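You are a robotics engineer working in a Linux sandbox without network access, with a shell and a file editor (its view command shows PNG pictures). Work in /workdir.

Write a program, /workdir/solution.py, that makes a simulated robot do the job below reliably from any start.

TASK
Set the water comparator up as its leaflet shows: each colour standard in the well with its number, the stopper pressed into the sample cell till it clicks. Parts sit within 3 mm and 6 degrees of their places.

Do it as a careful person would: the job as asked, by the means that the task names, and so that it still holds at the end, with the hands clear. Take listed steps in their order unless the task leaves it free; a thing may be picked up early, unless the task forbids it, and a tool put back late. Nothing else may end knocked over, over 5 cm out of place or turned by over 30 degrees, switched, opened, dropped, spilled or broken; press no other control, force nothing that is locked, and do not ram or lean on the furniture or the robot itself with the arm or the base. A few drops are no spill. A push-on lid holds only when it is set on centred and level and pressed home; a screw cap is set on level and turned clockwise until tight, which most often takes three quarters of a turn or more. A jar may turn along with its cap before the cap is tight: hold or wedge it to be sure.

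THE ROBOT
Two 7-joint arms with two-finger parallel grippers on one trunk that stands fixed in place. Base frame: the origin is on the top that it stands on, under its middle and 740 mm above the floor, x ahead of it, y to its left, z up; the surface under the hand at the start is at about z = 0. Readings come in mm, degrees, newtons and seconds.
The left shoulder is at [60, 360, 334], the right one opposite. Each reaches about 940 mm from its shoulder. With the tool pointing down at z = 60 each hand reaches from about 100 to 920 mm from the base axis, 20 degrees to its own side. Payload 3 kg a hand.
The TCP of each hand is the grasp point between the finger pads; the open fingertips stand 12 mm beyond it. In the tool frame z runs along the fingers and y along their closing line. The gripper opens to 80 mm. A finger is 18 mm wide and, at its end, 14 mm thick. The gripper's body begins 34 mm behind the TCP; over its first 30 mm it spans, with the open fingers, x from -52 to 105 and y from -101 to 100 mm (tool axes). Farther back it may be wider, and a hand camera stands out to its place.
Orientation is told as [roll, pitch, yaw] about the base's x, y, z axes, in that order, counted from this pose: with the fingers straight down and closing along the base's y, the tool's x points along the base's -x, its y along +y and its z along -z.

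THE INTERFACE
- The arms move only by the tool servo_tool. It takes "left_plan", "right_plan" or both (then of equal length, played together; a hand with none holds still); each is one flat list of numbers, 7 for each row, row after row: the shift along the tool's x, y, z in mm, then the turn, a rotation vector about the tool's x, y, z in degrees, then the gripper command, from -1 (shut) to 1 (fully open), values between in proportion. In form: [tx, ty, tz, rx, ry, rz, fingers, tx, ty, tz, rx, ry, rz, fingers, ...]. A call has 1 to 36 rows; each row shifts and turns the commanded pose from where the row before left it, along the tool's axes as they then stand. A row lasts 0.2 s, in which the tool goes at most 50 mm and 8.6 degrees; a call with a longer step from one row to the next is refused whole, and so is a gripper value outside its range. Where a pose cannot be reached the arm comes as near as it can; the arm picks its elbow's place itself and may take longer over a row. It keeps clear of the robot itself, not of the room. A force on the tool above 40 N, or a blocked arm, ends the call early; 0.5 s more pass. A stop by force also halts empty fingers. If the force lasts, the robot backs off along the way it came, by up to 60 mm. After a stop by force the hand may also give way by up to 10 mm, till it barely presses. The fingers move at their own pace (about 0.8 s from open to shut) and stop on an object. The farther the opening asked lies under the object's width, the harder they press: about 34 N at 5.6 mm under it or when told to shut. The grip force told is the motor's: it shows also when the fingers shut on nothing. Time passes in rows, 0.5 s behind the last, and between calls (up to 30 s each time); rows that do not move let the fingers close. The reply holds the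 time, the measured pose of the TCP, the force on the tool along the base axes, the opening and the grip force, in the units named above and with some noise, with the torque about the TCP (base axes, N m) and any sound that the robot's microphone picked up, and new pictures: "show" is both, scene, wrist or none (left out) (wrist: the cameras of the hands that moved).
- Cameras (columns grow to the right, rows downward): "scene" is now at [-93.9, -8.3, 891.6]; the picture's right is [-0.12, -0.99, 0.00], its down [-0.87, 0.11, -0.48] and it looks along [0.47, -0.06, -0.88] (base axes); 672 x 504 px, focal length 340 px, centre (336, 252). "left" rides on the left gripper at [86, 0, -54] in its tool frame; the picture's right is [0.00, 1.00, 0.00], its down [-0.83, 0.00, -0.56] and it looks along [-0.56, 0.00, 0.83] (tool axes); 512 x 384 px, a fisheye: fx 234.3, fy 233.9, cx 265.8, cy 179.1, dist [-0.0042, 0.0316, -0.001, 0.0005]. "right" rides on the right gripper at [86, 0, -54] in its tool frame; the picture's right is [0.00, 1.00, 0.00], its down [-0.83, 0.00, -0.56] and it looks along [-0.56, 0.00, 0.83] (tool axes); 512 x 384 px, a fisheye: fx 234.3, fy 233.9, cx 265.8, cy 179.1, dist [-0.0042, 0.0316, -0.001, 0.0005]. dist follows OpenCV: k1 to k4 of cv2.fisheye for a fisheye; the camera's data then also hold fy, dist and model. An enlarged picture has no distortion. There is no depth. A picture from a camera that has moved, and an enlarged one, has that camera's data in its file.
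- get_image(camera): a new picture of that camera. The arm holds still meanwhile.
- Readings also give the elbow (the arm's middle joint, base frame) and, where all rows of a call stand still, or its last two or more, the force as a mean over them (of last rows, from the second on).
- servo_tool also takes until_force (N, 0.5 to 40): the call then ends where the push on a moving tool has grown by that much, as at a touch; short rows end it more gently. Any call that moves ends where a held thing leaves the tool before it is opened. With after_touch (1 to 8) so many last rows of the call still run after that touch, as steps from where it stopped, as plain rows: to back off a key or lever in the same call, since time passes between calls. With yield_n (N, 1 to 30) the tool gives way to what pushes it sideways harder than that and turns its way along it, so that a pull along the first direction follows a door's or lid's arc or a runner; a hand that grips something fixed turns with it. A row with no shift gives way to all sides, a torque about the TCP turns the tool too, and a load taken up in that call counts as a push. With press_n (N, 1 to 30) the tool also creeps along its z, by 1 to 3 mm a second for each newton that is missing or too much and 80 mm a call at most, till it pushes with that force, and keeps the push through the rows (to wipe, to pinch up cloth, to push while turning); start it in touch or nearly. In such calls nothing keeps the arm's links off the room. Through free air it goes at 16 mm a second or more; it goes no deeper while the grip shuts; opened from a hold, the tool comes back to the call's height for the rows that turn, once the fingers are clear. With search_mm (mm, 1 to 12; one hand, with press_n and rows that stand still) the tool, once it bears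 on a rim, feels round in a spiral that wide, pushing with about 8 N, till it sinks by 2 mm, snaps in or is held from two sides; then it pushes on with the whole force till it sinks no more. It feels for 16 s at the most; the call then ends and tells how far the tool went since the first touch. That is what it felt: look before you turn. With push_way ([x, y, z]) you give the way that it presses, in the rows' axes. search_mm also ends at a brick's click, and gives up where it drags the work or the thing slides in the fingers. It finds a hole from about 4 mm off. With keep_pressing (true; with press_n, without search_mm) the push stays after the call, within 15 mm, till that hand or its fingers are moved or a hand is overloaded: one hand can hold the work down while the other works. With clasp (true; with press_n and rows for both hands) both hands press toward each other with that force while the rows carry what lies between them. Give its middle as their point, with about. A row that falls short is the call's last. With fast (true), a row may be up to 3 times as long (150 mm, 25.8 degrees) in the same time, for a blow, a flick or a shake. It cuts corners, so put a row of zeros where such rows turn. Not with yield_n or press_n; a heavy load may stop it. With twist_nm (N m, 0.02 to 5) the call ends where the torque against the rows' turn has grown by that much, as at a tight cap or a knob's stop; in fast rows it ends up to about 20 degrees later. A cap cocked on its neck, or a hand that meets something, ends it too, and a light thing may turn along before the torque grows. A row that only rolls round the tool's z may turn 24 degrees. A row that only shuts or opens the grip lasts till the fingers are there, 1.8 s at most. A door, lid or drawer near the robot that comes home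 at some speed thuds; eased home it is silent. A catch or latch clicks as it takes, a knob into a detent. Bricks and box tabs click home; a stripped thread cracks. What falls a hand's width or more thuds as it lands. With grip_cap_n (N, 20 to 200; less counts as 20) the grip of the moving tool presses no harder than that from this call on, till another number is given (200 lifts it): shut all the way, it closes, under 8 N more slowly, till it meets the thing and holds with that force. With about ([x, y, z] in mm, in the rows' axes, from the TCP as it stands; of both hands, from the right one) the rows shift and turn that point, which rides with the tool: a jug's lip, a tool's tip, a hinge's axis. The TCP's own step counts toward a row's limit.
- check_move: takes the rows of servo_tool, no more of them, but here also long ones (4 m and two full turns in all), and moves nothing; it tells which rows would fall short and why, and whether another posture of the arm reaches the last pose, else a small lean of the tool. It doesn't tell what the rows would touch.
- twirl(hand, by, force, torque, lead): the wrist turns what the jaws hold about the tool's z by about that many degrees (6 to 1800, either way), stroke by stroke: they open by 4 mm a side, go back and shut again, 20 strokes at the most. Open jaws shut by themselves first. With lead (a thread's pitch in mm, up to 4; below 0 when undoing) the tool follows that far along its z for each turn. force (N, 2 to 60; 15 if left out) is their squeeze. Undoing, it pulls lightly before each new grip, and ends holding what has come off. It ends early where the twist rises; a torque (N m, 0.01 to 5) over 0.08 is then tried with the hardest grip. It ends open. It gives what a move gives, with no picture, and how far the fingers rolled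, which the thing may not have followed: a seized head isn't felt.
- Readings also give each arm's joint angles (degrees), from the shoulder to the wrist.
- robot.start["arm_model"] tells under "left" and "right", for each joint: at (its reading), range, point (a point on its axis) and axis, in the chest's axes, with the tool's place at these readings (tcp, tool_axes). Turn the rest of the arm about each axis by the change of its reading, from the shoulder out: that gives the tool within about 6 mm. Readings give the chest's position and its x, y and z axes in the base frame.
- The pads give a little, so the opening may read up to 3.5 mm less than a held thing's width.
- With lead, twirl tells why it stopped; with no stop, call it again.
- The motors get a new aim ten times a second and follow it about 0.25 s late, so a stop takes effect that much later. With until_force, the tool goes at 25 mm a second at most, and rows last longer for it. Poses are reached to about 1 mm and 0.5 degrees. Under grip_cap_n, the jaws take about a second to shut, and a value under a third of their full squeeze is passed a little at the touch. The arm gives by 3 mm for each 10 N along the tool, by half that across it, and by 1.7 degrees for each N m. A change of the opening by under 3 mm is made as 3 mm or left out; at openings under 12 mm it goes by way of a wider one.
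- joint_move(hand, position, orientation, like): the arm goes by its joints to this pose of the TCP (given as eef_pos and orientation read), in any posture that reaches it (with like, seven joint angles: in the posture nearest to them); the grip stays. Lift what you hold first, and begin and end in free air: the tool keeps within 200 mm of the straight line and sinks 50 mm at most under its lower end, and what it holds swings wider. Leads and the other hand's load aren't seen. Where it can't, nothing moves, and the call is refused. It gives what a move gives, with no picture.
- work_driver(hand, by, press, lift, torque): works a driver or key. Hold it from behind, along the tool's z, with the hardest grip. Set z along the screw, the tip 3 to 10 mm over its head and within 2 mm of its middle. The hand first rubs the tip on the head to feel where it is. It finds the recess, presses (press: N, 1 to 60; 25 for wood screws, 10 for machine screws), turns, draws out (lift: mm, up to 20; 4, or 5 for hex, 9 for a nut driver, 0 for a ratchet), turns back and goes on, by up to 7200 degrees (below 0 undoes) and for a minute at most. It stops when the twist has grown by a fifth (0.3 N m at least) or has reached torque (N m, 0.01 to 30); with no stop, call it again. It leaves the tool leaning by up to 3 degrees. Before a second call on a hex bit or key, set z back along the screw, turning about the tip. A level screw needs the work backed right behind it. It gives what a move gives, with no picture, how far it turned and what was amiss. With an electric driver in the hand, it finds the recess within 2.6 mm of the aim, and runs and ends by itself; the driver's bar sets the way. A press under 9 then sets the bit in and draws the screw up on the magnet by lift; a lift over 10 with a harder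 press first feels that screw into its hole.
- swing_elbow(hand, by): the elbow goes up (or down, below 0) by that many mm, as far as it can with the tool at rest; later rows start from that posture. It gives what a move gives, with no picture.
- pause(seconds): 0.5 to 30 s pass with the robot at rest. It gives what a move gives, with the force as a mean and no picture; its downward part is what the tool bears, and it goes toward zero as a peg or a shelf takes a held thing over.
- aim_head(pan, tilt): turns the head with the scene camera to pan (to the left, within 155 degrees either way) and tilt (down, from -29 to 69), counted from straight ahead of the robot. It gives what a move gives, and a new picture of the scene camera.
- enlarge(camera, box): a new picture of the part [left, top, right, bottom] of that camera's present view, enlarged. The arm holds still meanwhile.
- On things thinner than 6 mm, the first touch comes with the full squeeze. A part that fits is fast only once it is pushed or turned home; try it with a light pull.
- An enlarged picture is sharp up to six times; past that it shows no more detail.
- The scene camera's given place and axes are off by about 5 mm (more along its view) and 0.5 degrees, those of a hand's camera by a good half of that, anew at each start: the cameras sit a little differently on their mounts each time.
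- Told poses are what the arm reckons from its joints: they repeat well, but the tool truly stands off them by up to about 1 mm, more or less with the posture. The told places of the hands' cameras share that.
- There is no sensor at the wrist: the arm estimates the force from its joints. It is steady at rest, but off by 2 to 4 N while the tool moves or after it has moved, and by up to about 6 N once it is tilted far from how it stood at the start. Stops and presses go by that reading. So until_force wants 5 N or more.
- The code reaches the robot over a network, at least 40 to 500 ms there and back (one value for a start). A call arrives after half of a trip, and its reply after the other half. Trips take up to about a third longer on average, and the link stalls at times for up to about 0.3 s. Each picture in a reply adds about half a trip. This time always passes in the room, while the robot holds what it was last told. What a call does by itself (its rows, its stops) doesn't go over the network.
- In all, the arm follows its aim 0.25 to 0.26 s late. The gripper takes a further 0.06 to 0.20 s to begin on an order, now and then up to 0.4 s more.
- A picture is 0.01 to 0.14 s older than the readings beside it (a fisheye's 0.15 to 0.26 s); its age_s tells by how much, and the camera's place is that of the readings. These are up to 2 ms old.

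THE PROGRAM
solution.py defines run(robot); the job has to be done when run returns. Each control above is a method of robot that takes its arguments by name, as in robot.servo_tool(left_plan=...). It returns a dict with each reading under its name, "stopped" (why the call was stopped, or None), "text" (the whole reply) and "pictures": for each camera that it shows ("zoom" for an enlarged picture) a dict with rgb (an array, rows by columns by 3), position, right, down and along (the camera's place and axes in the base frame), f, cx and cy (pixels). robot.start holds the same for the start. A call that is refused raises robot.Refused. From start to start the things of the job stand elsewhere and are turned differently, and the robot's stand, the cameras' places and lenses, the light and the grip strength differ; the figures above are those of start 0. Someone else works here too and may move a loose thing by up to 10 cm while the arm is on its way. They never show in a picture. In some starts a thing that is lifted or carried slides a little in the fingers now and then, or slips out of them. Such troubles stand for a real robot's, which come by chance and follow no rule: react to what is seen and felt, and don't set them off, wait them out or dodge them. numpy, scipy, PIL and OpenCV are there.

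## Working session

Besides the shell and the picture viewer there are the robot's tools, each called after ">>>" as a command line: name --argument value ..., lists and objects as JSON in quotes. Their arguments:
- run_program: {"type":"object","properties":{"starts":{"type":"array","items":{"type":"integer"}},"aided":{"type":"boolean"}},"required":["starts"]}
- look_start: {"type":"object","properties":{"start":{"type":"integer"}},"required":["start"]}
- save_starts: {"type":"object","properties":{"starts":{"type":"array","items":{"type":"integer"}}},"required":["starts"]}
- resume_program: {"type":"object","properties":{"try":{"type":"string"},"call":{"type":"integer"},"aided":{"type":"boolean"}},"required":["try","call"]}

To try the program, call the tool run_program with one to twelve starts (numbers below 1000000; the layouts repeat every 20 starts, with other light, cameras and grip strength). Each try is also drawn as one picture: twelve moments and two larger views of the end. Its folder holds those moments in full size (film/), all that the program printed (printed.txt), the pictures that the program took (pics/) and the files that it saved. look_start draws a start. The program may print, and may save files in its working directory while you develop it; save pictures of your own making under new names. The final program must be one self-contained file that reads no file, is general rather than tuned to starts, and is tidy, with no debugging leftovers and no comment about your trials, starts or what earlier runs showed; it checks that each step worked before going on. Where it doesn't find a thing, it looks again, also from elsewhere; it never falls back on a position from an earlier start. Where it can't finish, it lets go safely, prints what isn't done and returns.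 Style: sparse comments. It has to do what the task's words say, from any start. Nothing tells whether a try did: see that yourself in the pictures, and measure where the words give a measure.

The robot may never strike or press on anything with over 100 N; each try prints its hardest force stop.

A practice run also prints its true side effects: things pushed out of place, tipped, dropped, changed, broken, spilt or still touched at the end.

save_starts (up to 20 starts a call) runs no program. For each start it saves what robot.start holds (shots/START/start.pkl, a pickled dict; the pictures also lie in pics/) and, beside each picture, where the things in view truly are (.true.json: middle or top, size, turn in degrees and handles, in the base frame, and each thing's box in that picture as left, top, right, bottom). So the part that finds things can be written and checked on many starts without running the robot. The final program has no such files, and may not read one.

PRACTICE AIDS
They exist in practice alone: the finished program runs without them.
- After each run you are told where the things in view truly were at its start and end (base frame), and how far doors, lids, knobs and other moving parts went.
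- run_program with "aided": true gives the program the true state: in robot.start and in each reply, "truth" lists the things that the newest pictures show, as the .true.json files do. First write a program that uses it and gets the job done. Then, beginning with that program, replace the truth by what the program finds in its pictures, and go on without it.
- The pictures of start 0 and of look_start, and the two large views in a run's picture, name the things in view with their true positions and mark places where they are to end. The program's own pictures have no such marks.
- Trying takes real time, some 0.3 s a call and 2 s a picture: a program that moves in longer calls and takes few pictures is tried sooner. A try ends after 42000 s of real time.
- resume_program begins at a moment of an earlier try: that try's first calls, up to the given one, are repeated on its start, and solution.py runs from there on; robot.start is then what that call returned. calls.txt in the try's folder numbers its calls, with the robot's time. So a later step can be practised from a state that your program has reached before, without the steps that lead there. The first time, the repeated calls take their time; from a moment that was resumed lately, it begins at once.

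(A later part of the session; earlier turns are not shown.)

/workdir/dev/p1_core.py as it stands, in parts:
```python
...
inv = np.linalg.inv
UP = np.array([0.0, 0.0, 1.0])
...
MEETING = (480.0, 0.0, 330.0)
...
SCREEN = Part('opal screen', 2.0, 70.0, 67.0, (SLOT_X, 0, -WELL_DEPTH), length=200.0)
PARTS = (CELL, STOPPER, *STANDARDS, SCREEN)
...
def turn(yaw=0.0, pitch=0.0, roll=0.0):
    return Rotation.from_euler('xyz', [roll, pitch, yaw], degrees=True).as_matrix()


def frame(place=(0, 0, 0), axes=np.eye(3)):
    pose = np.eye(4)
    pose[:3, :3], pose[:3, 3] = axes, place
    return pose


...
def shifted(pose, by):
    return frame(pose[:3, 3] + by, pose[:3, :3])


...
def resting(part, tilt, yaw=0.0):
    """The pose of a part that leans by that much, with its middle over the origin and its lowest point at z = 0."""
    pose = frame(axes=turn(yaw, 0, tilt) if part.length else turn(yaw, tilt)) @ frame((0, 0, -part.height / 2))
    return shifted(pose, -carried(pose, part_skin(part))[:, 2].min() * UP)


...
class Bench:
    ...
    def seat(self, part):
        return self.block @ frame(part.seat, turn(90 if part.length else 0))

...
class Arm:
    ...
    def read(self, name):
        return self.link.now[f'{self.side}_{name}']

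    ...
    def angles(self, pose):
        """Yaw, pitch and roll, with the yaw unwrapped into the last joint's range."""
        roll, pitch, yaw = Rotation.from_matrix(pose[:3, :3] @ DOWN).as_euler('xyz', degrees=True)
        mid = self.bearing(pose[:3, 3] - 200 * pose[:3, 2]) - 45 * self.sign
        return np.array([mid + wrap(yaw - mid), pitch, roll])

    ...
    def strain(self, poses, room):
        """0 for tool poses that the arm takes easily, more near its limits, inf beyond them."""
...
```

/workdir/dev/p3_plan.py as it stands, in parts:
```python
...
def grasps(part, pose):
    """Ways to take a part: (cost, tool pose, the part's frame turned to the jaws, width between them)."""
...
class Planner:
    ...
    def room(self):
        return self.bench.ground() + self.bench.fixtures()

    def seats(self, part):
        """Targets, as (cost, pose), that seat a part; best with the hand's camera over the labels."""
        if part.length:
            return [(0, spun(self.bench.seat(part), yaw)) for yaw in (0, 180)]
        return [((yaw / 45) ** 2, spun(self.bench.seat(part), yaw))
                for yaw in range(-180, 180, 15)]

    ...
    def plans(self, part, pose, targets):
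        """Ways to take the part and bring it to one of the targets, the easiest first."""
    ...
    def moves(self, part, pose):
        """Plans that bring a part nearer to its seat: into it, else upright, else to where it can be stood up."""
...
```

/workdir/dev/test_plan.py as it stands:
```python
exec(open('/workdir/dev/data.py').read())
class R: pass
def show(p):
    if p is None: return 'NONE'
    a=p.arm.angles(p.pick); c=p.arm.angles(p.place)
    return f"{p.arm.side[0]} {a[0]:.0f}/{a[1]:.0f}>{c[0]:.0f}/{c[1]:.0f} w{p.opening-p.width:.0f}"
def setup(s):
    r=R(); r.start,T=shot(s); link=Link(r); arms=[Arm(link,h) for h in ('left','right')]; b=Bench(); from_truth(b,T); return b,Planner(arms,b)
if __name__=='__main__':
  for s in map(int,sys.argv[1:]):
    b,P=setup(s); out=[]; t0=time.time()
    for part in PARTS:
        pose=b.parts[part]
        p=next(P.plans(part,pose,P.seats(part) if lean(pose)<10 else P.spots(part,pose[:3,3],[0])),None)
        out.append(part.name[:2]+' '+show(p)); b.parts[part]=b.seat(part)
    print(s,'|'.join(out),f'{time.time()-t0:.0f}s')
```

>>> run_program --starts '[105,114,100,103,106,109,113,117]' --aided true

```text
start 105: the program ran to its end; ended at 476 s after 212 calls; force stops 0; side effects: none; picture: runs/020_start105/film.png
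truly, at the start (base frame, mm): orange colour standard middle [367.0, 297.0, 49.0], turned -90.0 degrees; yellow colour standard middle [292.0, 345.0, 49.0], turned -90.0 degrees; green colour standard middle [367.0, 249.0, 49.0], turned -90.0 degrees; teal colour standard middle [292.0, 249.0, 49.0], turned -90.0 degrees; blue colour standard middle [367.0, 345.0, 49.0], turned -90.0 degrees; purple colour standard middle [292.0, 297.0, 49.0], turned -90.0 degrees; sample cell middle [270.0, -145.0, 43.0], turned -80.0 degrees; opal screen middle [442.0, -150.0, 47.0], turned -90.0 degrees; cell stopper middle [345.0, -214.0, 22.0], turned -172.0 degrees; comparator leaflet middle [600.0, -15.0, 133.0], turned -90.0 degrees; comparator block middle [314.0, 50.0, 32.0], turned -90.0 degrees; blue parts board middle [347.0, 50.0, 18.0], turned -90.0 degrees
truly, at the end (base frame, mm): orange colour standard middle [304.0, 166.0, 61.0], turned -89.0 degrees; yellow colour standard middle [304.0, 129.0, 61.0], turned -90.0 degrees; green colour standard middle [304.0, 92.0, 61.0], turned -90.0 degrees; teal colour standard middle [304.0, 8.0, 61.0], turned -90.0 degrees; blue colour standard middle [304.0, -29.0, 61.0], turned -90.0 degrees; purple colour standard middle [304.0, -66.0, 61.0], turned -89.0 degrees; sample cell middle [304.0, 50.0, 55.0], turned -79.0 degrees; opal screen middle [345.0, 51.0, 59.0], turned -90.0 degrees; cell stopper middle [304.0, 50.0, 88.0], turned -171.0 degrees
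the opal screen slipped out of the fingers; looking again
not done []

start 114: the program ran to its end; ended at 471 s after 206 calls; force stops 0; side effects: none; picture: runs/020_start114/film.png
truly, at the start (base frame, mm): orange colour standard middle [367.0, 297.0, 49.0], turned -90.0 degrees; yellow colour standard middle [292.0, 345.0, 49.0], turned -90.0 degrees; green colour standard middle [367.0, 249.0, 49.0], turned -90.0 degrees; teal colour standard middle [292.0, 249.0, 49.0], turned -90.0 degrees; blue colour standard middle [367.0, 345.0, 49.0], turned -90.0 degrees; purple colour standard middle [292.0, 297.0, 49.0], turned -90.0 degrees; sample cell middle [225.0, -160.0, 43.0], turned 48.0 degrees; opal screen middle [442.0, -150.0, 47.0], turned -90.0 degrees; cell stopper middle [380.0, -269.0, 22.0], turned 49.0 degrees; comparator leaflet middle [629.0, 51.0, 133.0], turned -89.0 degrees; blue work t-shirt middle [355.0, 617.0, 44.0], its own corners (two of the hem, then the upper outer ends) [[450.0, 627.0, 5.0], [345.0, 598.0, 2.0], [435.0, 747.0, 12.0], [425.0, 558.0, 1.0]], the middle of its top edge [244.0, 650.0, 5.0], 12% lying open
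truly, at the end (base frame, mm): orange colour standard middle [304.0, 166.0, 61.0], turned -90.0 degrees; yellow colour standard middle [304.0, 129.0, 61.0], turned -89.0 degrees; green colour standard middle [304.0, 92.0, 61.0], turned -90.0 degrees; teal colour standard middle [304.0, 8.0, 61.0], turned -90.0 degrees; blue colour standard middle [304.0, -29.0, 61.0], turned -90.0 degrees; purple colour standard middle [304.0, -66.0, 61.0], turned -90.0 degrees; sample cell middle [304.0, 50.0, 55.0], turned 51.0 degrees; opal screen middle [345.0, 51.0, 59.0], turned -90.0 degrees; cell stopper middle [304.0, 50.0, 88.0], turned 51.0 degrees
the opal screen slipped out of the fingers; looking again
not done []

start 100: the program ran to its end; ended at 521 s after 201 calls; force stops 0; side effects: none; picture: runs/020_start100/film.png
truly, at the start (base frame, mm): orange colour standard middle [367.0, 247.0, 49.0], turned -90.0 degrees; yellow colour standard middle [292.0, 295.0, 49.0], turned -90.0 degrees; green colour standard middle [367.0, 199.0, 49.0], turned -90.0 degrees; teal colour standard middle [292.0, 199.0, 49.0], turned -90.0 degrees; blue colour standard middle [367.0, 295.0, 49.0], turned -90.0 degrees; purple colour standard middle [292.0, 247.0, 49.0], turned -90.0 degrees; sample cell middle [317.0, -313.0, 43.0], turned 125.0 degrees; opal screen middle [442.0, -200.0, 47.0], turned -90.0 degrees; cell stopper middle [410.0, -258.0, 22.0], turned 147.0 degrees; comparator leaflet middle [594.0, -68.0, 133.0], turned -91.0 degrees; comparator block middle [314.0, 0.0, 32.0], turned -90.0 degrees; blue work t-shirt middle [355.0, 567.0, 44.0], its own corners (two of the hem, then the upper outer ends) [[450.0, 577.0, 5.0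], [345.0, 548.0, 2.0], [435.0, 697.0, 12.0], [425.0, 508.0, 1.0]], the middle of its top edge [244.0, 600.0, 5.0], 12% lying open; blue parts board middle [347.0, 0.0, 18.0], turned -90.0 degrees
truly, at the end (base frame, mm): orange colour standard middle [304.0, 116.0, 61.0], turned -90.0 degrees; yellow colour standard middle [304.0, 79.0, 61.0], turned -90.0 degrees; green colour standard middle [304.0, 42.0, 61.0], turned -90.0 degrees; teal colour standard middle [304.0, -42.0, 61.0], turned -90.0 degrees; blue colour standard middle [304.0, -79.0, 61.0], turned -90.0 degrees; purple colour standard middle [304.0, -116.0, 61.0], turned -90.0 degrees; sample cell middle [304.0, 0.0, 55.0], turned 125.0 degrees; opal screen middle [345.0, 0.0, 59.0], turned -90.0 degrees; cell stopper middle [304.0, 0.0, 88.0], turned -48.0 degrees
the opal screen slipped out of the fingers; looking again
not done []

start 103: the program ran to its end; ended at 549 s after 235 calls; force stops 1, the hardest at 40 N; side effects: none; picture: runs/020_start103/film.png
truly, at the start (base frame, mm): orange colour standard middle [367.0, 197.0, 49.0], turned -90.0 degrees; yellow colour standard middle [292.0, 245.0, 49.0], turned -90.0 degrees; green colour standard middle [367.0, 149.0, 49.0], turned -90.0 degrees; teal colour standard middle [292.0, 149.0, 49.0], turned -90.0 degrees; blue colour standard middle [367.0, 245.0, 49.0], turned -90.0 degrees; purple colour standard middle [292.0, 197.0, 49.0], turned -90.0 degrees; sample cell middle [226.0, -281.0, 43.0], turned -61.0 degrees; opal screen middle [442.0, -250.0, 47.0], turned -90.0 degrees; cell stopper middle [409.0, -286.0, 22.0], turned -134.0 degrees; comparator leaflet middle [607.0, -105.0,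 133.0], turned -92.0 degrees
truly, at the end (base frame, mm): orange colour standard middle [304.0, 66.0, 61.0], turned -90.0 degrees; yellow colour standard middle [304.0, 29.0, 61.0], turned -90.0 degrees; green colour standard middle [304.0, -8.0, 61.0], turned -90.0 degrees; teal colour standard middle [304.0, -92.0, 61.0], turned -90.0 degrees; blue colour standard middle [304.0, -129.0, 61.0], turned -89.0 degrees; purple colour standard middle [304.0, -166.0, 61.0], turned -91.0 degrees; sample cell middle [304.0, -50.0, 55.0], turned -59.0 degrees; opal screen middle [345.0, -50.0, 59.0], turned -90.0 degrees; cell stopper middle [304.0, -50.0, 88.0], turned 62.0 degrees
the opal screen slipped out of the fingers; looking again
not done []

start 106: the program ran to its end; ended at 2373 s after 718 calls; force stops 0; side effects: none; picture: runs/020_start106/film.png
truly, at the start (base frame, mm): orange colour standard middle [317.0, 147.0, 49.0], turned -90.0 degrees; yellow colour standard middle [242.0, 195.0, 49.0], turned -90.0 degrees; green colour standard middle [317.0, 99.0, 49.0], turned -90.0 degrees; teal colour standard middle [242.0, 99.0, 49.0], turned -90.0 degrees; blue colour standard middle [317.0, 195.0, 49.0], turned -90.0 degrees; purple colour standard middle [242.0, 147.0, 49.0], turned -90.0 degrees; sample cell middle [265.0, -323.0, 43.0], turned -164.0 degrees; opal screen middle [392.0, -300.0, 47.0], turned -90.0 degrees; cell stopper middle [280.0, -438.0, 22.0], turned -54.0 degrees; comparator leaflet middle [568.0, -82.0, 133.0], turned -86.0 degrees; comparator block middle [264.0, -100.0, 32.0], turned -90.0 degrees; blue parts board middle [297.0, -100.0, 18.0], turned -90.0 degrees
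truly, at the end (base frame, mm): orange colour standard middle [254.0, 16.0, 61.0], turned -90.0 degrees; yellow colour standard middle [254.0, -21.0, 61.0], turned -90.0 degrees; green colour standard middle [253.0, -58.0, 61.0], turned -91.0 degrees; teal colour standard middle [254.0, -142.0, 61.0], turned -91.0 degrees; blue colour standard middle [253.0, -179.0, 61.0], turned -91.0 degrees; purple colour standard middle [253.0, -216.0, 61.0], turned -90.0 degrees; sample cell middle [253.0, -100.0, 55.0], turned -150.0 degrees; opal screen middle [345.0, -225.0, 14.0], turned -101.0 degrees; cell stopper middle [253.0, -100.0, 88.0], turned -87.0 degrees
the other hand does not get to the screen; looking again
the opal screen slipped out of the fingers; looking again
the other hand does not get to the screen; looking again
the other hand does not get to the screen; looking again
the other hand does not get to the screen; looking again
the other hand does not get to the screen; looking again
the other hand does not get to the screen; looking again
not done ['opal screen']

start 109: the program ran to its end; ended at 597 s after 239 calls; force stops 0; side effects: none; picture: runs/020_start109/film.png
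truly, at the start (base frame, mm): orange colour standard middle [367.0, 247.0, 49.0], turned -90.0 degrees; yellow colour standard middle [292.0, 295.0, 49.0], turned -90.0 degrees; green colour standard middle [367.0, 199.0, 49.0], turned -90.0 degrees; teal colour standard middle [292.0, 199.0, 49.0], turned -90.0 degrees; blue colour standard middle [367.0, 295.0, 49.0], turned -90.0 degrees; purple colour standard middle [292.0, 247.0, 49.0], turned -90.0 degrees; sample cell middle [282.0, -349.0, 43.0], turned -40.0 degrees; opal screen middle [442.0, -200.0, 47.0], turned -90.0 degrees; cell stopper middle [373.0, -325.0, 22.0], turned 137.0 degrees; comparator leaflet middle [598.0, -70.0, 133.0], turned -92.0 degrees; blue parts board middle [347.0, 0.0, 18.0], turned -90.0 degrees; comparator block middle [314.0, 0.0, 32.0], turned -90.0 degrees
truly, at the end (base frame, mm): orange colour standard middle [304.0, 116.0, 61.0], turned -90.0 degrees; yellow colour standard middle [304.0, 79.0, 61.0], turned -90.0 degrees; green colour standard middle [304.0, 42.0, 61.0], turned -90.0 degrees; teal colour standard middle [304.0, -42.0, 61.0], turned -90.0 degrees; blue colour standard middle [304.0, -79.0, 61.0], turned -90.0 degrees; purple colour standard middle [304.0, -116.0, 61.0], turned -90.0 degrees; sample cell middle [304.0, 0.0, 55.0], turned -40.0 degrees; opal screen middle [345.0, 0.0, 59.0], turned -90.0 degrees; cell stopper middle [304.0, 0.0, 88.0], turned 136.0 degrees
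the opal screen slipped out of the fingers; looking again
not done []

start 113: the program ran to its end; ended at 1195 s after 392 calls; force stops 0; side effects: none; picture: runs/020_start113/film.png
truly, at the start (base frame, mm): orange colour standard middle [367.0, 247.0, 49.0], turned -90.0 degrees; yellow colour standard middle [292.0, 295.0, 49.0], turned -90.0 degrees; green colour standard middle [367.0, 199.0, 49.0], turned -90.0 degrees; teal colour standard middle [292.0, 199.0, 49.0], turned -90.0 degrees; blue colour standard middle [367.0, 295.0, 49.0], turned -90.0 degrees; purple colour standard middle [292.0, 247.0, 49.0], turned -90.0 degrees; sample cell middle [173.0, -112.0, 12.0], turned 95.0 degrees; opal screen middle [442.0, -200.0, 47.0], turned -90.0 degrees; cell stopper middle [358.0, -326.0, 22.0], turned 91.0 degrees; comparator leaflet middle [622.0, 85.0, 133.0], turned -93.0 degrees; comparator block middle [314.0, 0.0, 32.0], turned -90.0 degrees; blue parts board middle [347.0, 0.0, 18.0], turned -90.0 degrees
truly, at the end (base frame, mm): orange colour standard middle [304.0, 116.0, 61.0], turned -90.0 degrees; yellow colour standard middle [304.0, 79.0, 61.0], turned -90.0 degrees; green colour standard middle [304.0, 42.0, 61.0], turned -90.0 degrees; teal colour standard middle [304.0, -42.0, 61.0], turned -90.0 degrees; blue colour standard middle [304.0, -79.0, 61.0], turned -90.0 degrees; purple colour standard middle [304.0, -116.0, 61.0], turned -93.0 degrees; sample cell middle [304.0, 0.0, 55.0], turned 80.0 degrees; opal screen middle [345.0, 1.0, 59.0], turned -90.0 degrees; cell stopper middle [304.0, 0.0, 88.0], turned 91.0 degrees
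the opal screen slipped out of the fingers; looking again
not done []

start 117: the program ran to its end; ended at 500 s after 221 calls; force stops 0; side effects: none; picture: runs/020_start117/film.png
truly, at the start (base frame, mm): orange colour standard middle [367.0, 197.0, 49.0], turned -90.0 degrees; yellow colour standard middle [292.0, 245.0, 49.0], turned -90.0 degrees; green colour standard middle [367.0, 149.0, 49.0], turned -90.0 degrees; teal colour standard middle [292.0, 149.0, 49.0], turned -90.0 degrees; blue colour standard middle [367.0, 245.0, 49.0], turned -90.0 degrees; purple colour standard middle [292.0, 197.0, 49.0], turned -90.0 degrees; sample cell middle [296.0, -393.0, 43.0], turned 147.0 degrees; opal screen middle [442.0, -250.0, 47.0], turned -90.0 degrees; cell stopper middle [407.0, -292.0, 22.0], turned -172.0 degrees; comparator leaflet middle [606.0, 4.0, 133.0], turned -94.0 degrees; blue parts board middle [347.0, -50.0, 18.0], turned -90.0 degrees; comparator block middle [314.0, -50.0, 32.0], turned -90.0 degrees; blue work t-shirt middle [355.0, 518.0, 44.0], its own corners (two of the hem, then the upper outer ends) [[449.0, 527.0, 5.0], [344.0, 498.0, 2.0], [435.0, 647.0, 12.0], [424.0, 458.0, 1.0]], the middle of its top edge [244.0, 550.0, 5.0], 12% lying open
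truly, at the end (base frame, mm): orange colour standard middle [304.0, 66.0, 61.0], turned -91.0 degrees; yellow colour standard middle [304.0, 29.0, 61.0], turned -90.0 degrees; green colour standard middle [304.0, -8.0, 61.0], turned -90.0 degrees; teal colour standard middle [304.0, -92.0, 61.0], turned -90.0 degrees; blue colour standard middle [304.0, -129.0, 61.0], turned -90.0 degrees; purple colour standard middle [304.0, -166.0, 61.0], turned -90.0 degrees; sample cell middle [304.0, -50.0, 55.0], turned 132.0 degrees; opal screen middle [345.0, -51.0, 59.0], turned -90.0 degrees; cell stopper middle [304.0, -50.0, 88.0], turned -6.0 degrees
the opal screen slipped out of the fingers; looking again
not done []
```

```bash
cd /workdir; for s in 105 114 100 103 109 117; do echo == $s; sed -n '/DROPPED/,$p' runs/020_start$s/log.txt | grep -v '^      #' | cut -c1-150 | grep -v 'take_stock\|overview\|circle\|search'; done; grep -h 'passed its limit\|force on' runs/020_start103/log.txt | cut -c1-220; echo == 106;  sed -n '/DROPPED/,$p' runs/020_start106/log.txt | cut -c1-230 | head -40
```

```text
== 105
 DROPPED opal screen after 116 mm at [388.8 -51.1 127.9]
the opal screen slipped out of the fingers; looking again
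  [49] study 3 views opal screen [410.6 -89.6  47. ] lean 0 fit 1.11 err [0.6 0.4 0. ] ax 0 (25s)
  [49] choose === opal screen w4 right [92.  0.  0.] > [90.  0.] slack 18.0 to [345.   48.3  57.9] lean 0 #188 
  [54] in_hand moved [ 3.1 -0.   0.1] 0.0deg err [ 0.3 -3.   0.2] ax 0
  [54] slide_in True height 1.0 
  [55] check opal screen [0.1 0.5 1. ] done True 
not done []
== 114
 DROPPED opal screen after 137 mm at [377.6 -32.1 129.8]
the opal screen slipped out of the fingers; looking again
  [49] study 3 views opal screen [402.7 -78.5  47. ] lean 0 fit 1.15 err [0.7 0.5 0. ] ax 0 (22s)
  [49] choose === opal screen w4 right [91.  0.  0.] > [90.  0.] slack 18.0 to [344.2  49.7  58.6] lean 0 #183 
  [54] in_hand moved [ 2.4 -0.  -0.2] 0.2deg err [ 0.3 -0.8 -0.2] ax 0
  [54] slide_in True height 0.6 
  [55] check opal screen [0.4 0.5 0.6] done True 
not done []
== 100
 DROPPED opal screen after 158 mm at [366.9 -63.5 132.1]
the opal screen slipped out of the fingers; looking again
  [49] study 3 views opal screen [ 390.6 -105.2   47. ] lean 0 fit 1.08 err [-0.4 -0.2  0. ] ax 0 (26s)
  [49] clear_for j [34.8, 22.9, 21.8, 112.3, -11.4, 46.8, -182.0] 
  [49] choose === opal screen w4 left [-91.   0.   0.] > [-90.   0.] slack 18.0 to [344.8   0.1  58.6] lean 0 #176 
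  [54] in_hand moved [ 0.1 -0.   0.1] 0.5deg err [ 0.6 -0.1 -0.1] ax 0
  [54] slide_in True height 0.2 
  [55] check opal screen [ 0.2 -0.2  0.2] done True 
not done []
== 103
 DROPPED opal screen after 222 mm at [338.4 -57.7 133.1]
the opal screen slipped out of the fingers; looking again
  [53] study 3 views opal screen [360.6 -93.9  47. ] lean 0 fit 1.06 err [ 0.6 -0.9  0. ] ax 0 (24s)
  [53] clear_for j [26.2, 21.0, 32.0, 117.3, -15.2, 45.8, -177.8] 
  [53] choose === opal screen w4 left [-90.   0.   0.] > [-90.   0.] slack 18.0 to [344.8 -50.2  58.4] lean 0 #209 
  [58] in_hand moved [-0.3 -0.   0.5] 0.1deg err [-0.1 -0.4 -0.6] ax 0
  [58] slide_in True height 0.1 
  [59] check opal screen [ 0.9 -0.5  0.1] done True 
not done []
== 109
 DROPPED opal screen after 117 mm at [ 386.8 -100.7  130. ]
the opal screen slipped out of the fingers; looking again
  [48] clear_for j [45.1, 32.4, 25.1, 98.5, -16.5, 52.9, -168.4] 
  [49] study 3 views opal screen [350.4 215.3  38. ] lean 90 fit 0.57 err [-85.6 358.3   6. ] ax 179 (22s)
  [51] clear_for j [96.5, -19.5, -26.9, 153.2, -12.5, 44.9, -164.6] 
  [52] study 3 views opal screen [109.   15.9   2. ] lean 90 fit 0.57 err [-327.   158.9  -30. ] ax 105 (21s)
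  [55] study 3 views opal screen [ 435.  -143.2   30. ] lean 89 fit 1.11 err [-1.  -0.2 -2. ] ax 1 (22s)
  [55] choose === opal screen w70 left [-90.   0.  -1.] > [-180.    0.] slack 10.0 to [480.   0. 332.] lean 90 #196 
  [58] hand_over right hold [-24.2   0.   67.4] err [-1.4  0.1 -0.2] ax 90 
  [61] in_hand moved [-1.   0.   0.7] 0.9deg err [-0.2  0.2 -0.6] ax 1
  [61] slide_in True height 0.1 
  [62] check opal screen [0.9 0.2 0. ] done True 
not done []
== 117
 DROPPED opal screen after 221 mm at [338.9 -58.6 134. ]
the opal screen slipped out of the fingers; looking again
  [49] study 3 views opal screen [ 362.4 -104.2   47. ] lean 0 fit 1.05 err [ 0.4 -0.2  0. ] ax 0 (27s)
  [49] choose === opal screen w4 left [-90.   0.   0.] > [-90.   0.] slack 18.0 to [345.1 -48.9  57.9] lean 0 #196 
  [54] in_hand moved [ 1.9  0.  -0.3] 0.1deg err [0.6 1.7 0.3] ax 0
  [54] slide_in True height 1.3 
  [55] check opal screen [ 0.2 -0.   1.3] done True 
not done []
      #33 servo_tool 64.2 left [303.4, -50.1, 102.7] F [-2.3, 0.1, 0.0] w 23.1 ['stopped in row 7 (left hand): the force on the tool changed by as much as was asked; the commanded pose now li']
      #34 servo_tool 68.6 left [303.2, -49.9, 77.1] F [-3.4, -0.2, 1.1] w 23.1 ['stopped in row 18 (left hand): the force on the tool changed by as much as was asked; the commanded pose now l']
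      #57 servo_tool 134.8 left [304.8, -50.8, 98.1] F [-1.7, 0.0, 4.8] w 23.7 ['heard: snap', 'stopped in row 24 (left hand): the force on the tool changed by as much as was asked; the commanded pose now l']
      #94 servo_tool 218.7 right [304.2, 28.9, 92.1] F [0.1, -0.5, 1.4] w 15.3 ['stopped in row 19 (right hand): the force on the tool changed by as much as was asked; the commanded pose now ']
      #108 servo_tool 246.6 right [304.3, -7.6, 92.4] F [-0.1, -1.6, -1.6] w 15.3 ['stopped in row 17 (right hand): the force on the tool passed its limit at 40 N (the readings are from after th']
      #122 servo_tool 274.0 right [304.5, -91.2, 118.1] F [-0.6, -0.4, 0.1] w 15.3 ['stopped in row 7 (right hand): the force on the tool changed by as much as was asked; the commanded pose now l']
      #146 servo_tool 332.5 left [304.6, -129.3, 92.2] F [-0.9, -1.5, 2.2] w 15.3 ['stopped in row 18 (left hand): the force on the tool changed by as much as was asked; the commanded pose now l']
      #169 servo_tool 386.7 right [303.5, -165.9, 91.2] F [-2.0, -0.8, 0.6] w 16.2 ['stopped in row 19 (right hand): the force on the tool changed by as much as was asked; the commanded pose now ']
== 106
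 DROPPED opal screen after 159 mm at [ 317.7 -163.   131.5]
the opal screen slipped out of the fingers; looking again
  [46] overview board [ 295.1 -100.7] block [253.9 -99.7  50.8] -0.46 
  [46] search opal screen [ 343.2 -211.8   14. ] lean 90 fit 1.08 err [ 0.2 -1.8 -6. ] ax 170 (8s)
  [46] take_stock missing [] done 8 (11s)
  [48] clear_for j [40.0, 20.6, 22.7, 115.9, -11.0, 45.6, -20.9] 
  [49] circle [ 343.2 -211.8   14. ] 3 views 
  [49] study 3 views opal screen [ 342.2 -210.    18.6] lean 101 fit 1.05 err [-0.8  0.  -1.4] ax 179 (27s)
      #180 servo_tool 458.8 left [342.3, -210.2, 27.7] F [0.8, -1.5, 3.9] w 0.0 
      #181 servo_tool 460.1 left [342.3, -210.5, 27.7] F [0.9, -2.2, 3.4] w 0.0 ['stopped in row 3 (left hand): the force on the tool changed by as much as was asked; the commanded pose now li']
      #182 servo_tool 462.9 left [343.3, -181.6, 27.6] F [-0.5, -2.9, 5.2] w 0.0 
  [50] drag_screen [ 342.2 -180.    18.6] lean 101 
  [51] clear_for j [90.7, 19.8, -25.3, 117.4, 11.8, 45.3, 58.5] 
  [53] circle [ 342.2 -180.    18.6] 3 views 
  [53] study 3 views opal screen [ 343.2 -180.8   14. ] lean 90 fit 1.16 err [-0.8  0.2  0. ] ax 179 (28s)
  [53] choose === opal screen w70 left [-91.   0.   0.] > [-180.    0.] slack 10.0 to [480.   0. 332.] lean 90 #191 
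      #194 servo_tool 525.1 left [342.0, -268.8, 25.2] F [-0.2, -0.6, 1.3] w 80.0 
      #196 servo_tool 528.5 left [342.7, -268.0, 23.6] F [-0.3, 0.1, 2.0] w 80.0 ['stopped in row 6 (left hand): the force on the tool changed by as much as was asked; the commanded pose now li']
the other hand does not get to the screen; looking again
      #209 servo_tool 566.4 left [342.0, -269.8, 23.9] F [-0.1, -1.4, 0.9] w 69.0 ['stopped in row 18 (left hand): the force on the tool changed by as much as was asked; the commanded pose now l']
  [60] overview board [ 295.3 -101.3] block [253.8 -99.7  50.9] -0.46 
  [60] search opal screen [ 341.8 -182.    14. ] lean 90 fit 1.15 err [-2.2 -1.   0. ] ax 179 (7s)
  [60] take_stock missing [] done 8 (9s)
  [62] clear_for j [37.2, 16.5, 23.8, 121.9, -9.8, 43.5, -22.8] 
  [63] circle [ 341.8 -182.    14. ] 3 views 
  [63] study 3 views opal screen [ 342.7 -181.9   14. ] lean 90 fit 1.16 err [-1.3 -0.9  0. ] ax 179 (28s)
  [63] clear_for j [41.0, 30.2, 24.5, 101.6, -15.5, 51.6, -172.7] 
  [63] choose === opal screen w70 left [-91.   0.   0.] > [-180.    0.] slack 10.0 to [480.   0. 332.] lean 90 #232 
      #235 servo_tool 662.4 left [340.8, -270.1, 25.6] F [-0.3, -0.8, 3.1] w 80.0 
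      #237 servo_tool 665.8 left [340.6, -270.2, 23.6] F [0.6, -0.7, 5.1] w 79.9 
the other hand does not get to the screen; looking again
      #250 servo_tool 701.5 left [339.5, -269.5, 34.4] F [-0.9, 0.3, 1.9] w 69.1 ['stopped in row 8 (left hand): the force on the tool changed by as much as was asked; the commanded pose now li']
  [70] overview board [ 295.2 -100.8] block [253.8 -99.7  50.9] -0.50 
  [70] search opal screen [ 342.6 -179.8   14. ] lean 90 fit 1.15 err [-1.4 -0.8  0. ] ax 179 (7s)
  [70] take_stock missing [] done 8 (9s)
  [72] clear_for j [37.0, 16.4, 23.7, 122.1, -9.3, 43.4, -23.1] 
  [73] circle [ 342.6 -179.8   14. ] 3 views 
  [73] study 3 views opal screen [ 343.5 -179.6   14. ] lean 90 fit 1.18 err [-0.5 -0.6  0. ] ax 179 (28s)
  [73] clear_for j [40.8, 29.8, 24.4, 102.5, -15.4, 50.7, -173.0] 
  [73] choose === opal screen w70 left [-92.   0.   0.] > [-180.    0.] slack 10.0 to [480.   0. 332.] lean 90 #273 
```

```bash
cd /workdir; grep -v '^      #' runs/020_start113/log.txt | cut -c1-150 | sed -n '1,45p'; echo ...; sed -n '/DROPPED/,$p' runs/020_start113/log.txt | cut -c1-200
```

```text
  [7] overview board [343.3  -2.3] block [299.3  -2.   56. ] -0.24 
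  [8] block [304.2   0.5  50.7] -0.29 
  [8] search sample cell [ 171.8 -111.7   12. ] lean 90 fit 0.66 err [-1.2  0.3  0. ] ax 179 (8s)
  [8] take_stock missing ['sample cell'] done 0 (12s)
  [9] clear_for j [56.6, 9.2, 24.5, 141.8, -7.6, 30.1, 87.8] 
  [10] clear_for j [42.5, 4.3, 31.9, 148.8, -4.5, 27.5, -11.6] 
  [11] circle [ 171.8 -111.7   12. ] 3 views 
  [11] study 3 views sample cell [ 172.6 -112.1   12. ] lean 90 fit 0.59 err [-0.4 -0.1  0. ] ax 179 (11s)
  [11] search sample cell [315.1 184.5  48. ] lean 90 fit 0.75 err [142.1 296.5  36. ] ax 12 (6s)
  [14] circle [315.1 184.5  48. ] 3 views 
  [14] study 3 views sample cell [313.5 205.7  48. ] lean 90 fit 0.34 err [140.5 317.7  36. ] ax 171 (14s)
  [14] search sample cell [343.3 349.2  24. ] lean 90 fit 0.82 err [170.3 461.2  12. ] ax 41 (8s)
  [15] clear_for j [81.2, 53.2, -20.6, 65.9, 18.3, 64.1, 60.3] 
  [17] circle [343.3 349.2  24. ] 3 views 
  [17] study 3 views sample cell [379.7 317.   18.1] lean 92 fit 0.31 err [206.7 429.    6.1] ax 85 (16s)
  [17] search sample cell [381.5 182.4  48. ] lean 90 fit 0.67 err [208.5 294.4  36. ] ax 65 (8s)
  [18] clear_for j [81.0, 45.2, -24.0, 84.8, 20.5, 54.5, 51.3] 
  [20] circle [438.9 273.   24. ] 3 views 
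  [20] study 3 views sample cell [403.3 286.3  24. ] lean 90 fit 0.24 err [230.3 398.3  12. ] ax 101 (10s)
  [20] search sample cell [372.6 222.3  48. ] lean 90 fit 0.80 err [199.6 334.3  36. ] ax 69 (7s)
  [22] clear_for j [42.3, 43.5, 24.5, 88.0, -20.9, 53.1, -171.2] 
  [23] circle [372.6 222.3  48. ] 3 views 
  [23] study 3 views sample cell [358.2 225.4  25. ] lean 91 fit 0.37 err [185.2 337.4  13. ] ax 13 (14s)
  [23] search sample cell [407.2 256.3  24. ] lean 90 fit 0.67 err [234.2 368.3  12. ] ax 5 (8s)
  [23] circle [555.7 149.7  12. ] 0 views 
  [26] circle [407.2 256.3  24. ] 3 views 
  [26] study 3 views sample cell [380.7 286.4  48. ] lean 90 fit 0.42 err [207.7 398.4  36. ] ax 95 (14s)
  [26] choose === sample cell w24 left [6. 0. 0.] > [-90.   0.] slack 18.0 to [ 244.8 -207.5   27. ] lean 90 #88 (4s)
  [29] clear_for j [43.5, 33.3, 26.9, 119.1, -26.5, 33.6, -0.6] 
  [31] clear_for j [40.4, 21.2, 29.7, 126.0, -17.5, 36.7, -7.5] 
  [32] circle [ 245.2 -208.2   24.6] 3 views 
  [32] study 3 views sample cell [ 241.7 -206.9   24. ] lean 90 fit 0.60 err [-0.3  1.1  0. ] ax 179 (13s)
  [32] search sample cell [ 433.8 -376.8   12. ] lean 90 fit 0.66 err [ 191.8 -168.8  -12. ] ax 36 (6s)
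  [32] clear_for j [16.8, 17.3, 56.7, 126.2, -20.4, 45.5, -158.1] 
  [35] circle [ 433.8 -376.8   12. ] 3 views 
  [35] study 3 views sample cell [ 463.7 -334.2    3.5] lean 102 fit 0.23 err [ 221.7 -126.2  -20.5] ax 13 (10s)
  [35] search sample cell [ 350.1 -322.3   43. ] lean 0 fit 0.72 err [ 108.1 -114.3   19. ] ax 90 (5s)
  [38] circle [ 350.1 -322.3   43. ] 3 views 
  [38] study 3 views sample cell [ 353.4 -324.    29.4] lean 139 fit 0.46 err [ 111.4 -116.     5.4] ax 92 (14s)
  [38] search sample cell [ 243.5 -207.4   24. ] lean 90 fit 0.73 err [1.5 0.6 0. ] ax 179 (6s)
  [38] clear_for j [54.3, 62.4, 24.2, 53.2, -22.9, 68.6, -170.0] 
  [40] circle [ 208.1 -291.4   43. ] 2 views 
  [40] study 2 views sample cell [ 178.1 -322.9   39. ] lean 131 fit 0.36 err [ -63.9 -114.9   15. ] ax 53 (8s)
  [40] search sample cell [  -2.4 -286.1   12. ] lean 90 fit 0.71 err [-244.4  -78.1  -12. ] ax 81 (5s)
  [40] circle [  -2.4 -286.1   12. ] 0 views 
...
 DROPPED opal screen after 242 mm at [335.7  -1.  134.1]
the opal screen slipped out of the fingers; looking again
  [87] overview board [345.6   0. ] block [304.1   0.5  51.1] -0.27 
  [87] search opal screen [402.7 -37.7  14. ] lean 90 fit 1.35 err [-1.3  0.3  0. ] ax 180 (8s)
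  [87] take_stock missing [] done 8 (10s)
  [90] circle [402.7 -37.7  14. ] 3 views 
  [90] study 3 views opal screen [403.6 -37.9  14. ] lean 90 fit 1.21 err [-0.4  0.1  0. ] ax 180 (31s)
      #318 servo_tool 1000.5 right [403.7, -36.9, 28.6] F [1.1, 0.1, -1.3] w 0.0 ['stopped in row 32 (right hand): the force on the tool changed by as much as was asked; the commanded pose now ']
      #319 servo_tool 1003.1 right [419.0, -10.6, 28.4] F [-0.8, -2.4, 6.2] w 0.0 
  [91] drag_screen [418.6 -12.   14. ] lean 90 
  [94] circle [418.6 -12.   14. ] 3 views 
  [94] study 3 views opal screen [418.3 -12.3  14. ] lean 90 fit 1.24 err [-0.7  0.7  0. ] ax 180 (32s)
  [94] choose === opal screen w70 left [-100.    0.    0.] > [-180.    0.] slack 10.0 to [480.   0. 332.] lean 90 #351 
      #354 servo_tool 1115.2 left [432.9, 74.0, 25.5] F [-0.8, 0.6, 0.1] w 79.9 
      #356 servo_tool 1118.2 left [433.7, 74.7, 23.9] F [-1.6, 1.0, 2.0] w 79.9 
      #367 servo_tool 1142.9 right [453.8, -21.9, 354.5] F [4.2, -2.5, -1.3] w 39.4 
  [97] hand_over right hold [-25.  -0.  67.] err [ 0.  -0.4 -0.3] ax 179 
  [100] in_hand moved [ 0.2  0.  -0.4] 0.4deg err [ 0.3 -0.4  0.5] ax 179
      #380 servo_tool 1173.9 right [345.5, -24.0, 106.4] F [2.9, -1.8, -0.9] w 3.4 
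      #381 servo_tool 1177.2 right [345.7, -24.0, 91.2] F [2.2, -0.5, -2.3] w 3.4 ['stopped in row 13 (right hand): the force on the tool changed by as much as was asked; the commanded pose now ']
  [100] slide_in True height 1.4 
  [101] check opal screen [-0.   0.3  1.4] done True 
  [105] overview board [345.7  -0.4] block [304.1   0.5  51. ] -0.27 
  [105] take_stock missing [] done 9 (3s)
not done []
```

```bash
cd /workdir
grep -l 'passed its limit' runs/01[3-9]*/log.txt runs/020*/log.txt | wc -l; ls -d runs/01[3-9]* runs/020* | wc -l; grep -h 'passed its limit' runs/01[3-9]*/log.txt runs/020*/log.txt | cut -c7-120; cat > dev/t33.py <<'E'
exec(open('/workdir/dev/test_plan.py').read().split("if __name__")[0])
b,P=setup(6)
for p in PARTS[:-1]: b.parts[p]=b.seat(p)
T=shifted(resting(SCREEN,90,-90),(343,-180,12)); b.parts[SCREEN]=T
plan=next(P.moves(SCREEN,T)); print(show(plan),plan.hold[:3,3]); giver=plan.arm
m=frame(MEETING); G=m@frame(axes=turn(0,0,-45*giver.sign))@inv(m)@plan.place
pose=G@plan.hold; del b.parts[SCREEN]
for p in P.plans(SCREEN,pose,P.seats(SCREEN)): print(show(p),p.hold[:3,3],(inv(G)@p.pick)[0,3])
taker=P.arms[1]
for c,pick,tw,w in grasps(SCREEN,pose):
    if w==4: print(taker.angles(pick),(inv(G)@pick)[0,3].round(),taker.strain([pick,shifted(pick,90*UP)],P.room()),[taker.strain([t@inv(inv(pick)@tw),shifted(t@inv(inv(pick)@tw),80*UP)],P.room()) for _,t in P.seats(SCREEN)])
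E
python3 dev/t33.py
```

```text
3
59
#131 servo_tool 329.7 right [305.2, -115.8, 92.4] F [-1.6, 0.0, -0.1] w 15.5 ['stopped in row 16 (right hand): the
#62 servo_tool 128.8 left [306.0, -0.6, 98.3] F [-2.1, 0.9, 2.2] w 23.5 ['heard: snap', 'stopped in row 24 (left h
#108 servo_tool 246.6 right [304.3, -7.6, 92.4] F [-0.1, -1.6, -1.6] w 15.3 ['stopped in row 17 (right hand): the 
l -90/0>-180/0 w10 [ 88.  -35.   11.5]
l -180/0>-90/0 w18 [ 0. -0. 67.] 88.0
l 0/0>-90/0 w18 [ 0.  0. 67.] 88.0
l -180/0>-90/0 w18 [-25.  -0.  67.] 113.0
l -180/0>-90/0 w18 [25. -0. 67.] 63.0
l -0/0>-90/0 w18 [-25.   0.  67.] 63.0
l 0/0>-90/0 w18 [25.  0. 67.] 113.0
l -180/0>-90/0 w18 [50. -0. 67.] 38.0
l 0/0>-90/0 w18 [-50.   0.  67.] 38.0
l -180/0>-90/0 w18 [-50.  -0.  67.] 138.0
l 0/0>-90/0 w18 [50.  0. 67.] 138.0
l 0/0>-270/0 w18 [ 0.  0. 67.] 88.0
l -180/0>-270/0 w18 [ 0. -0. 67.] 88.0
l -180/0>-90/0 w18 [75. -0. 67.] 13.0
l 0/0>-90/0 w18 [-75.   0.  67.] 13.0
l -0/0>-270/0 w18 [-25.   0.  67.] 63.0
l 0/0>-270/0 w18 [25.  0. 67.] 113.0
l -180/0>-270/0 w18 [-25.  -0.  67.] 113.0
l -180/0>-270/0 w18 [25. -0. 67.] 63.0
l -180/0>-90/0 w12 [-75.  -0.  67.] 163.0
l -0/0>-90/0 w12 [75.  0. 67.] 163.0
l 0/0>-270/0 w12 [-50.   0.  67.] 38.0
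l -180/0>-270/0 w12 [50. -0. 67.] 38.0
l -180/0>-270/0 w12 [-50.  -0.  67.] 138.0
l 0/0>-270/0 w12 [50.  0. 67.] 138.0
l 0/0>-270/0 w12 [-75.   0.  67.] 13.0
l -180/0>-270/0 w12 [75. -0. 67.] 13.0
l -180/0>-270/0 w7 [-75.  -0.  67.] 163.0
l -0/0>-270/0 w7 [75.  0. 67.] 163.0
[ 0.  0. 45.] 13.0 [0. 0.] [array([inf, inf]), array([inf, inf])]
[ 0.  0. 45.] 38.0 [0. 0.] [array([inf, inf]), array([inf, inf])]
[ 0.  0. 45.] 63.0 [0. 0.] [array([4.25, 4.13]), array([inf, inf])]
[ 0.  0. 45.] 88.0 [0. 0.] [array([2.74, 2.65]), array([inf, inf])]
[ 0.  0. 45.] 113.0 [0. 0.] [array([1.5 , 1.44]), array([inf, inf])]
[ 0.  0. 45.] 138.0 [0. 0.] [array([0.6 , 0.57]), array([inf, inf])]
[ 0.  0. 45.] 163.0 [0. 0.] [array([0.1 , 0.08]), array([inf, inf])]
[180.   0. -45.] 163.0 [0.06 0.  ] [array([inf, inf]), array([inf, inf])]
[180.   0. -45.] 138.0 [0.06 0.  ] [array([inf, inf]), array([inf, inf])]
[180.   0. -45.] 113.0 [0.05 0.  ] [array([4.25, 4.13]), array([inf, inf])]
[180.   0. -45.] 88.0 [0.02 0.  ] [array([2.74, 2.65]), array([inf, inf])]
[180.   0. -45.] 63.0 [0. 0.] [array([1.5 , 1.44]), array([inf, inf])]
[180.   0. -45.] 38.0 [0. 0.] [array([0.6 , 0.57]), array([inf, inf])]
[180.   0. -45.] 13.0 [0. 0.] [array([0.1 , 0.08]), array([inf, inf])]
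```

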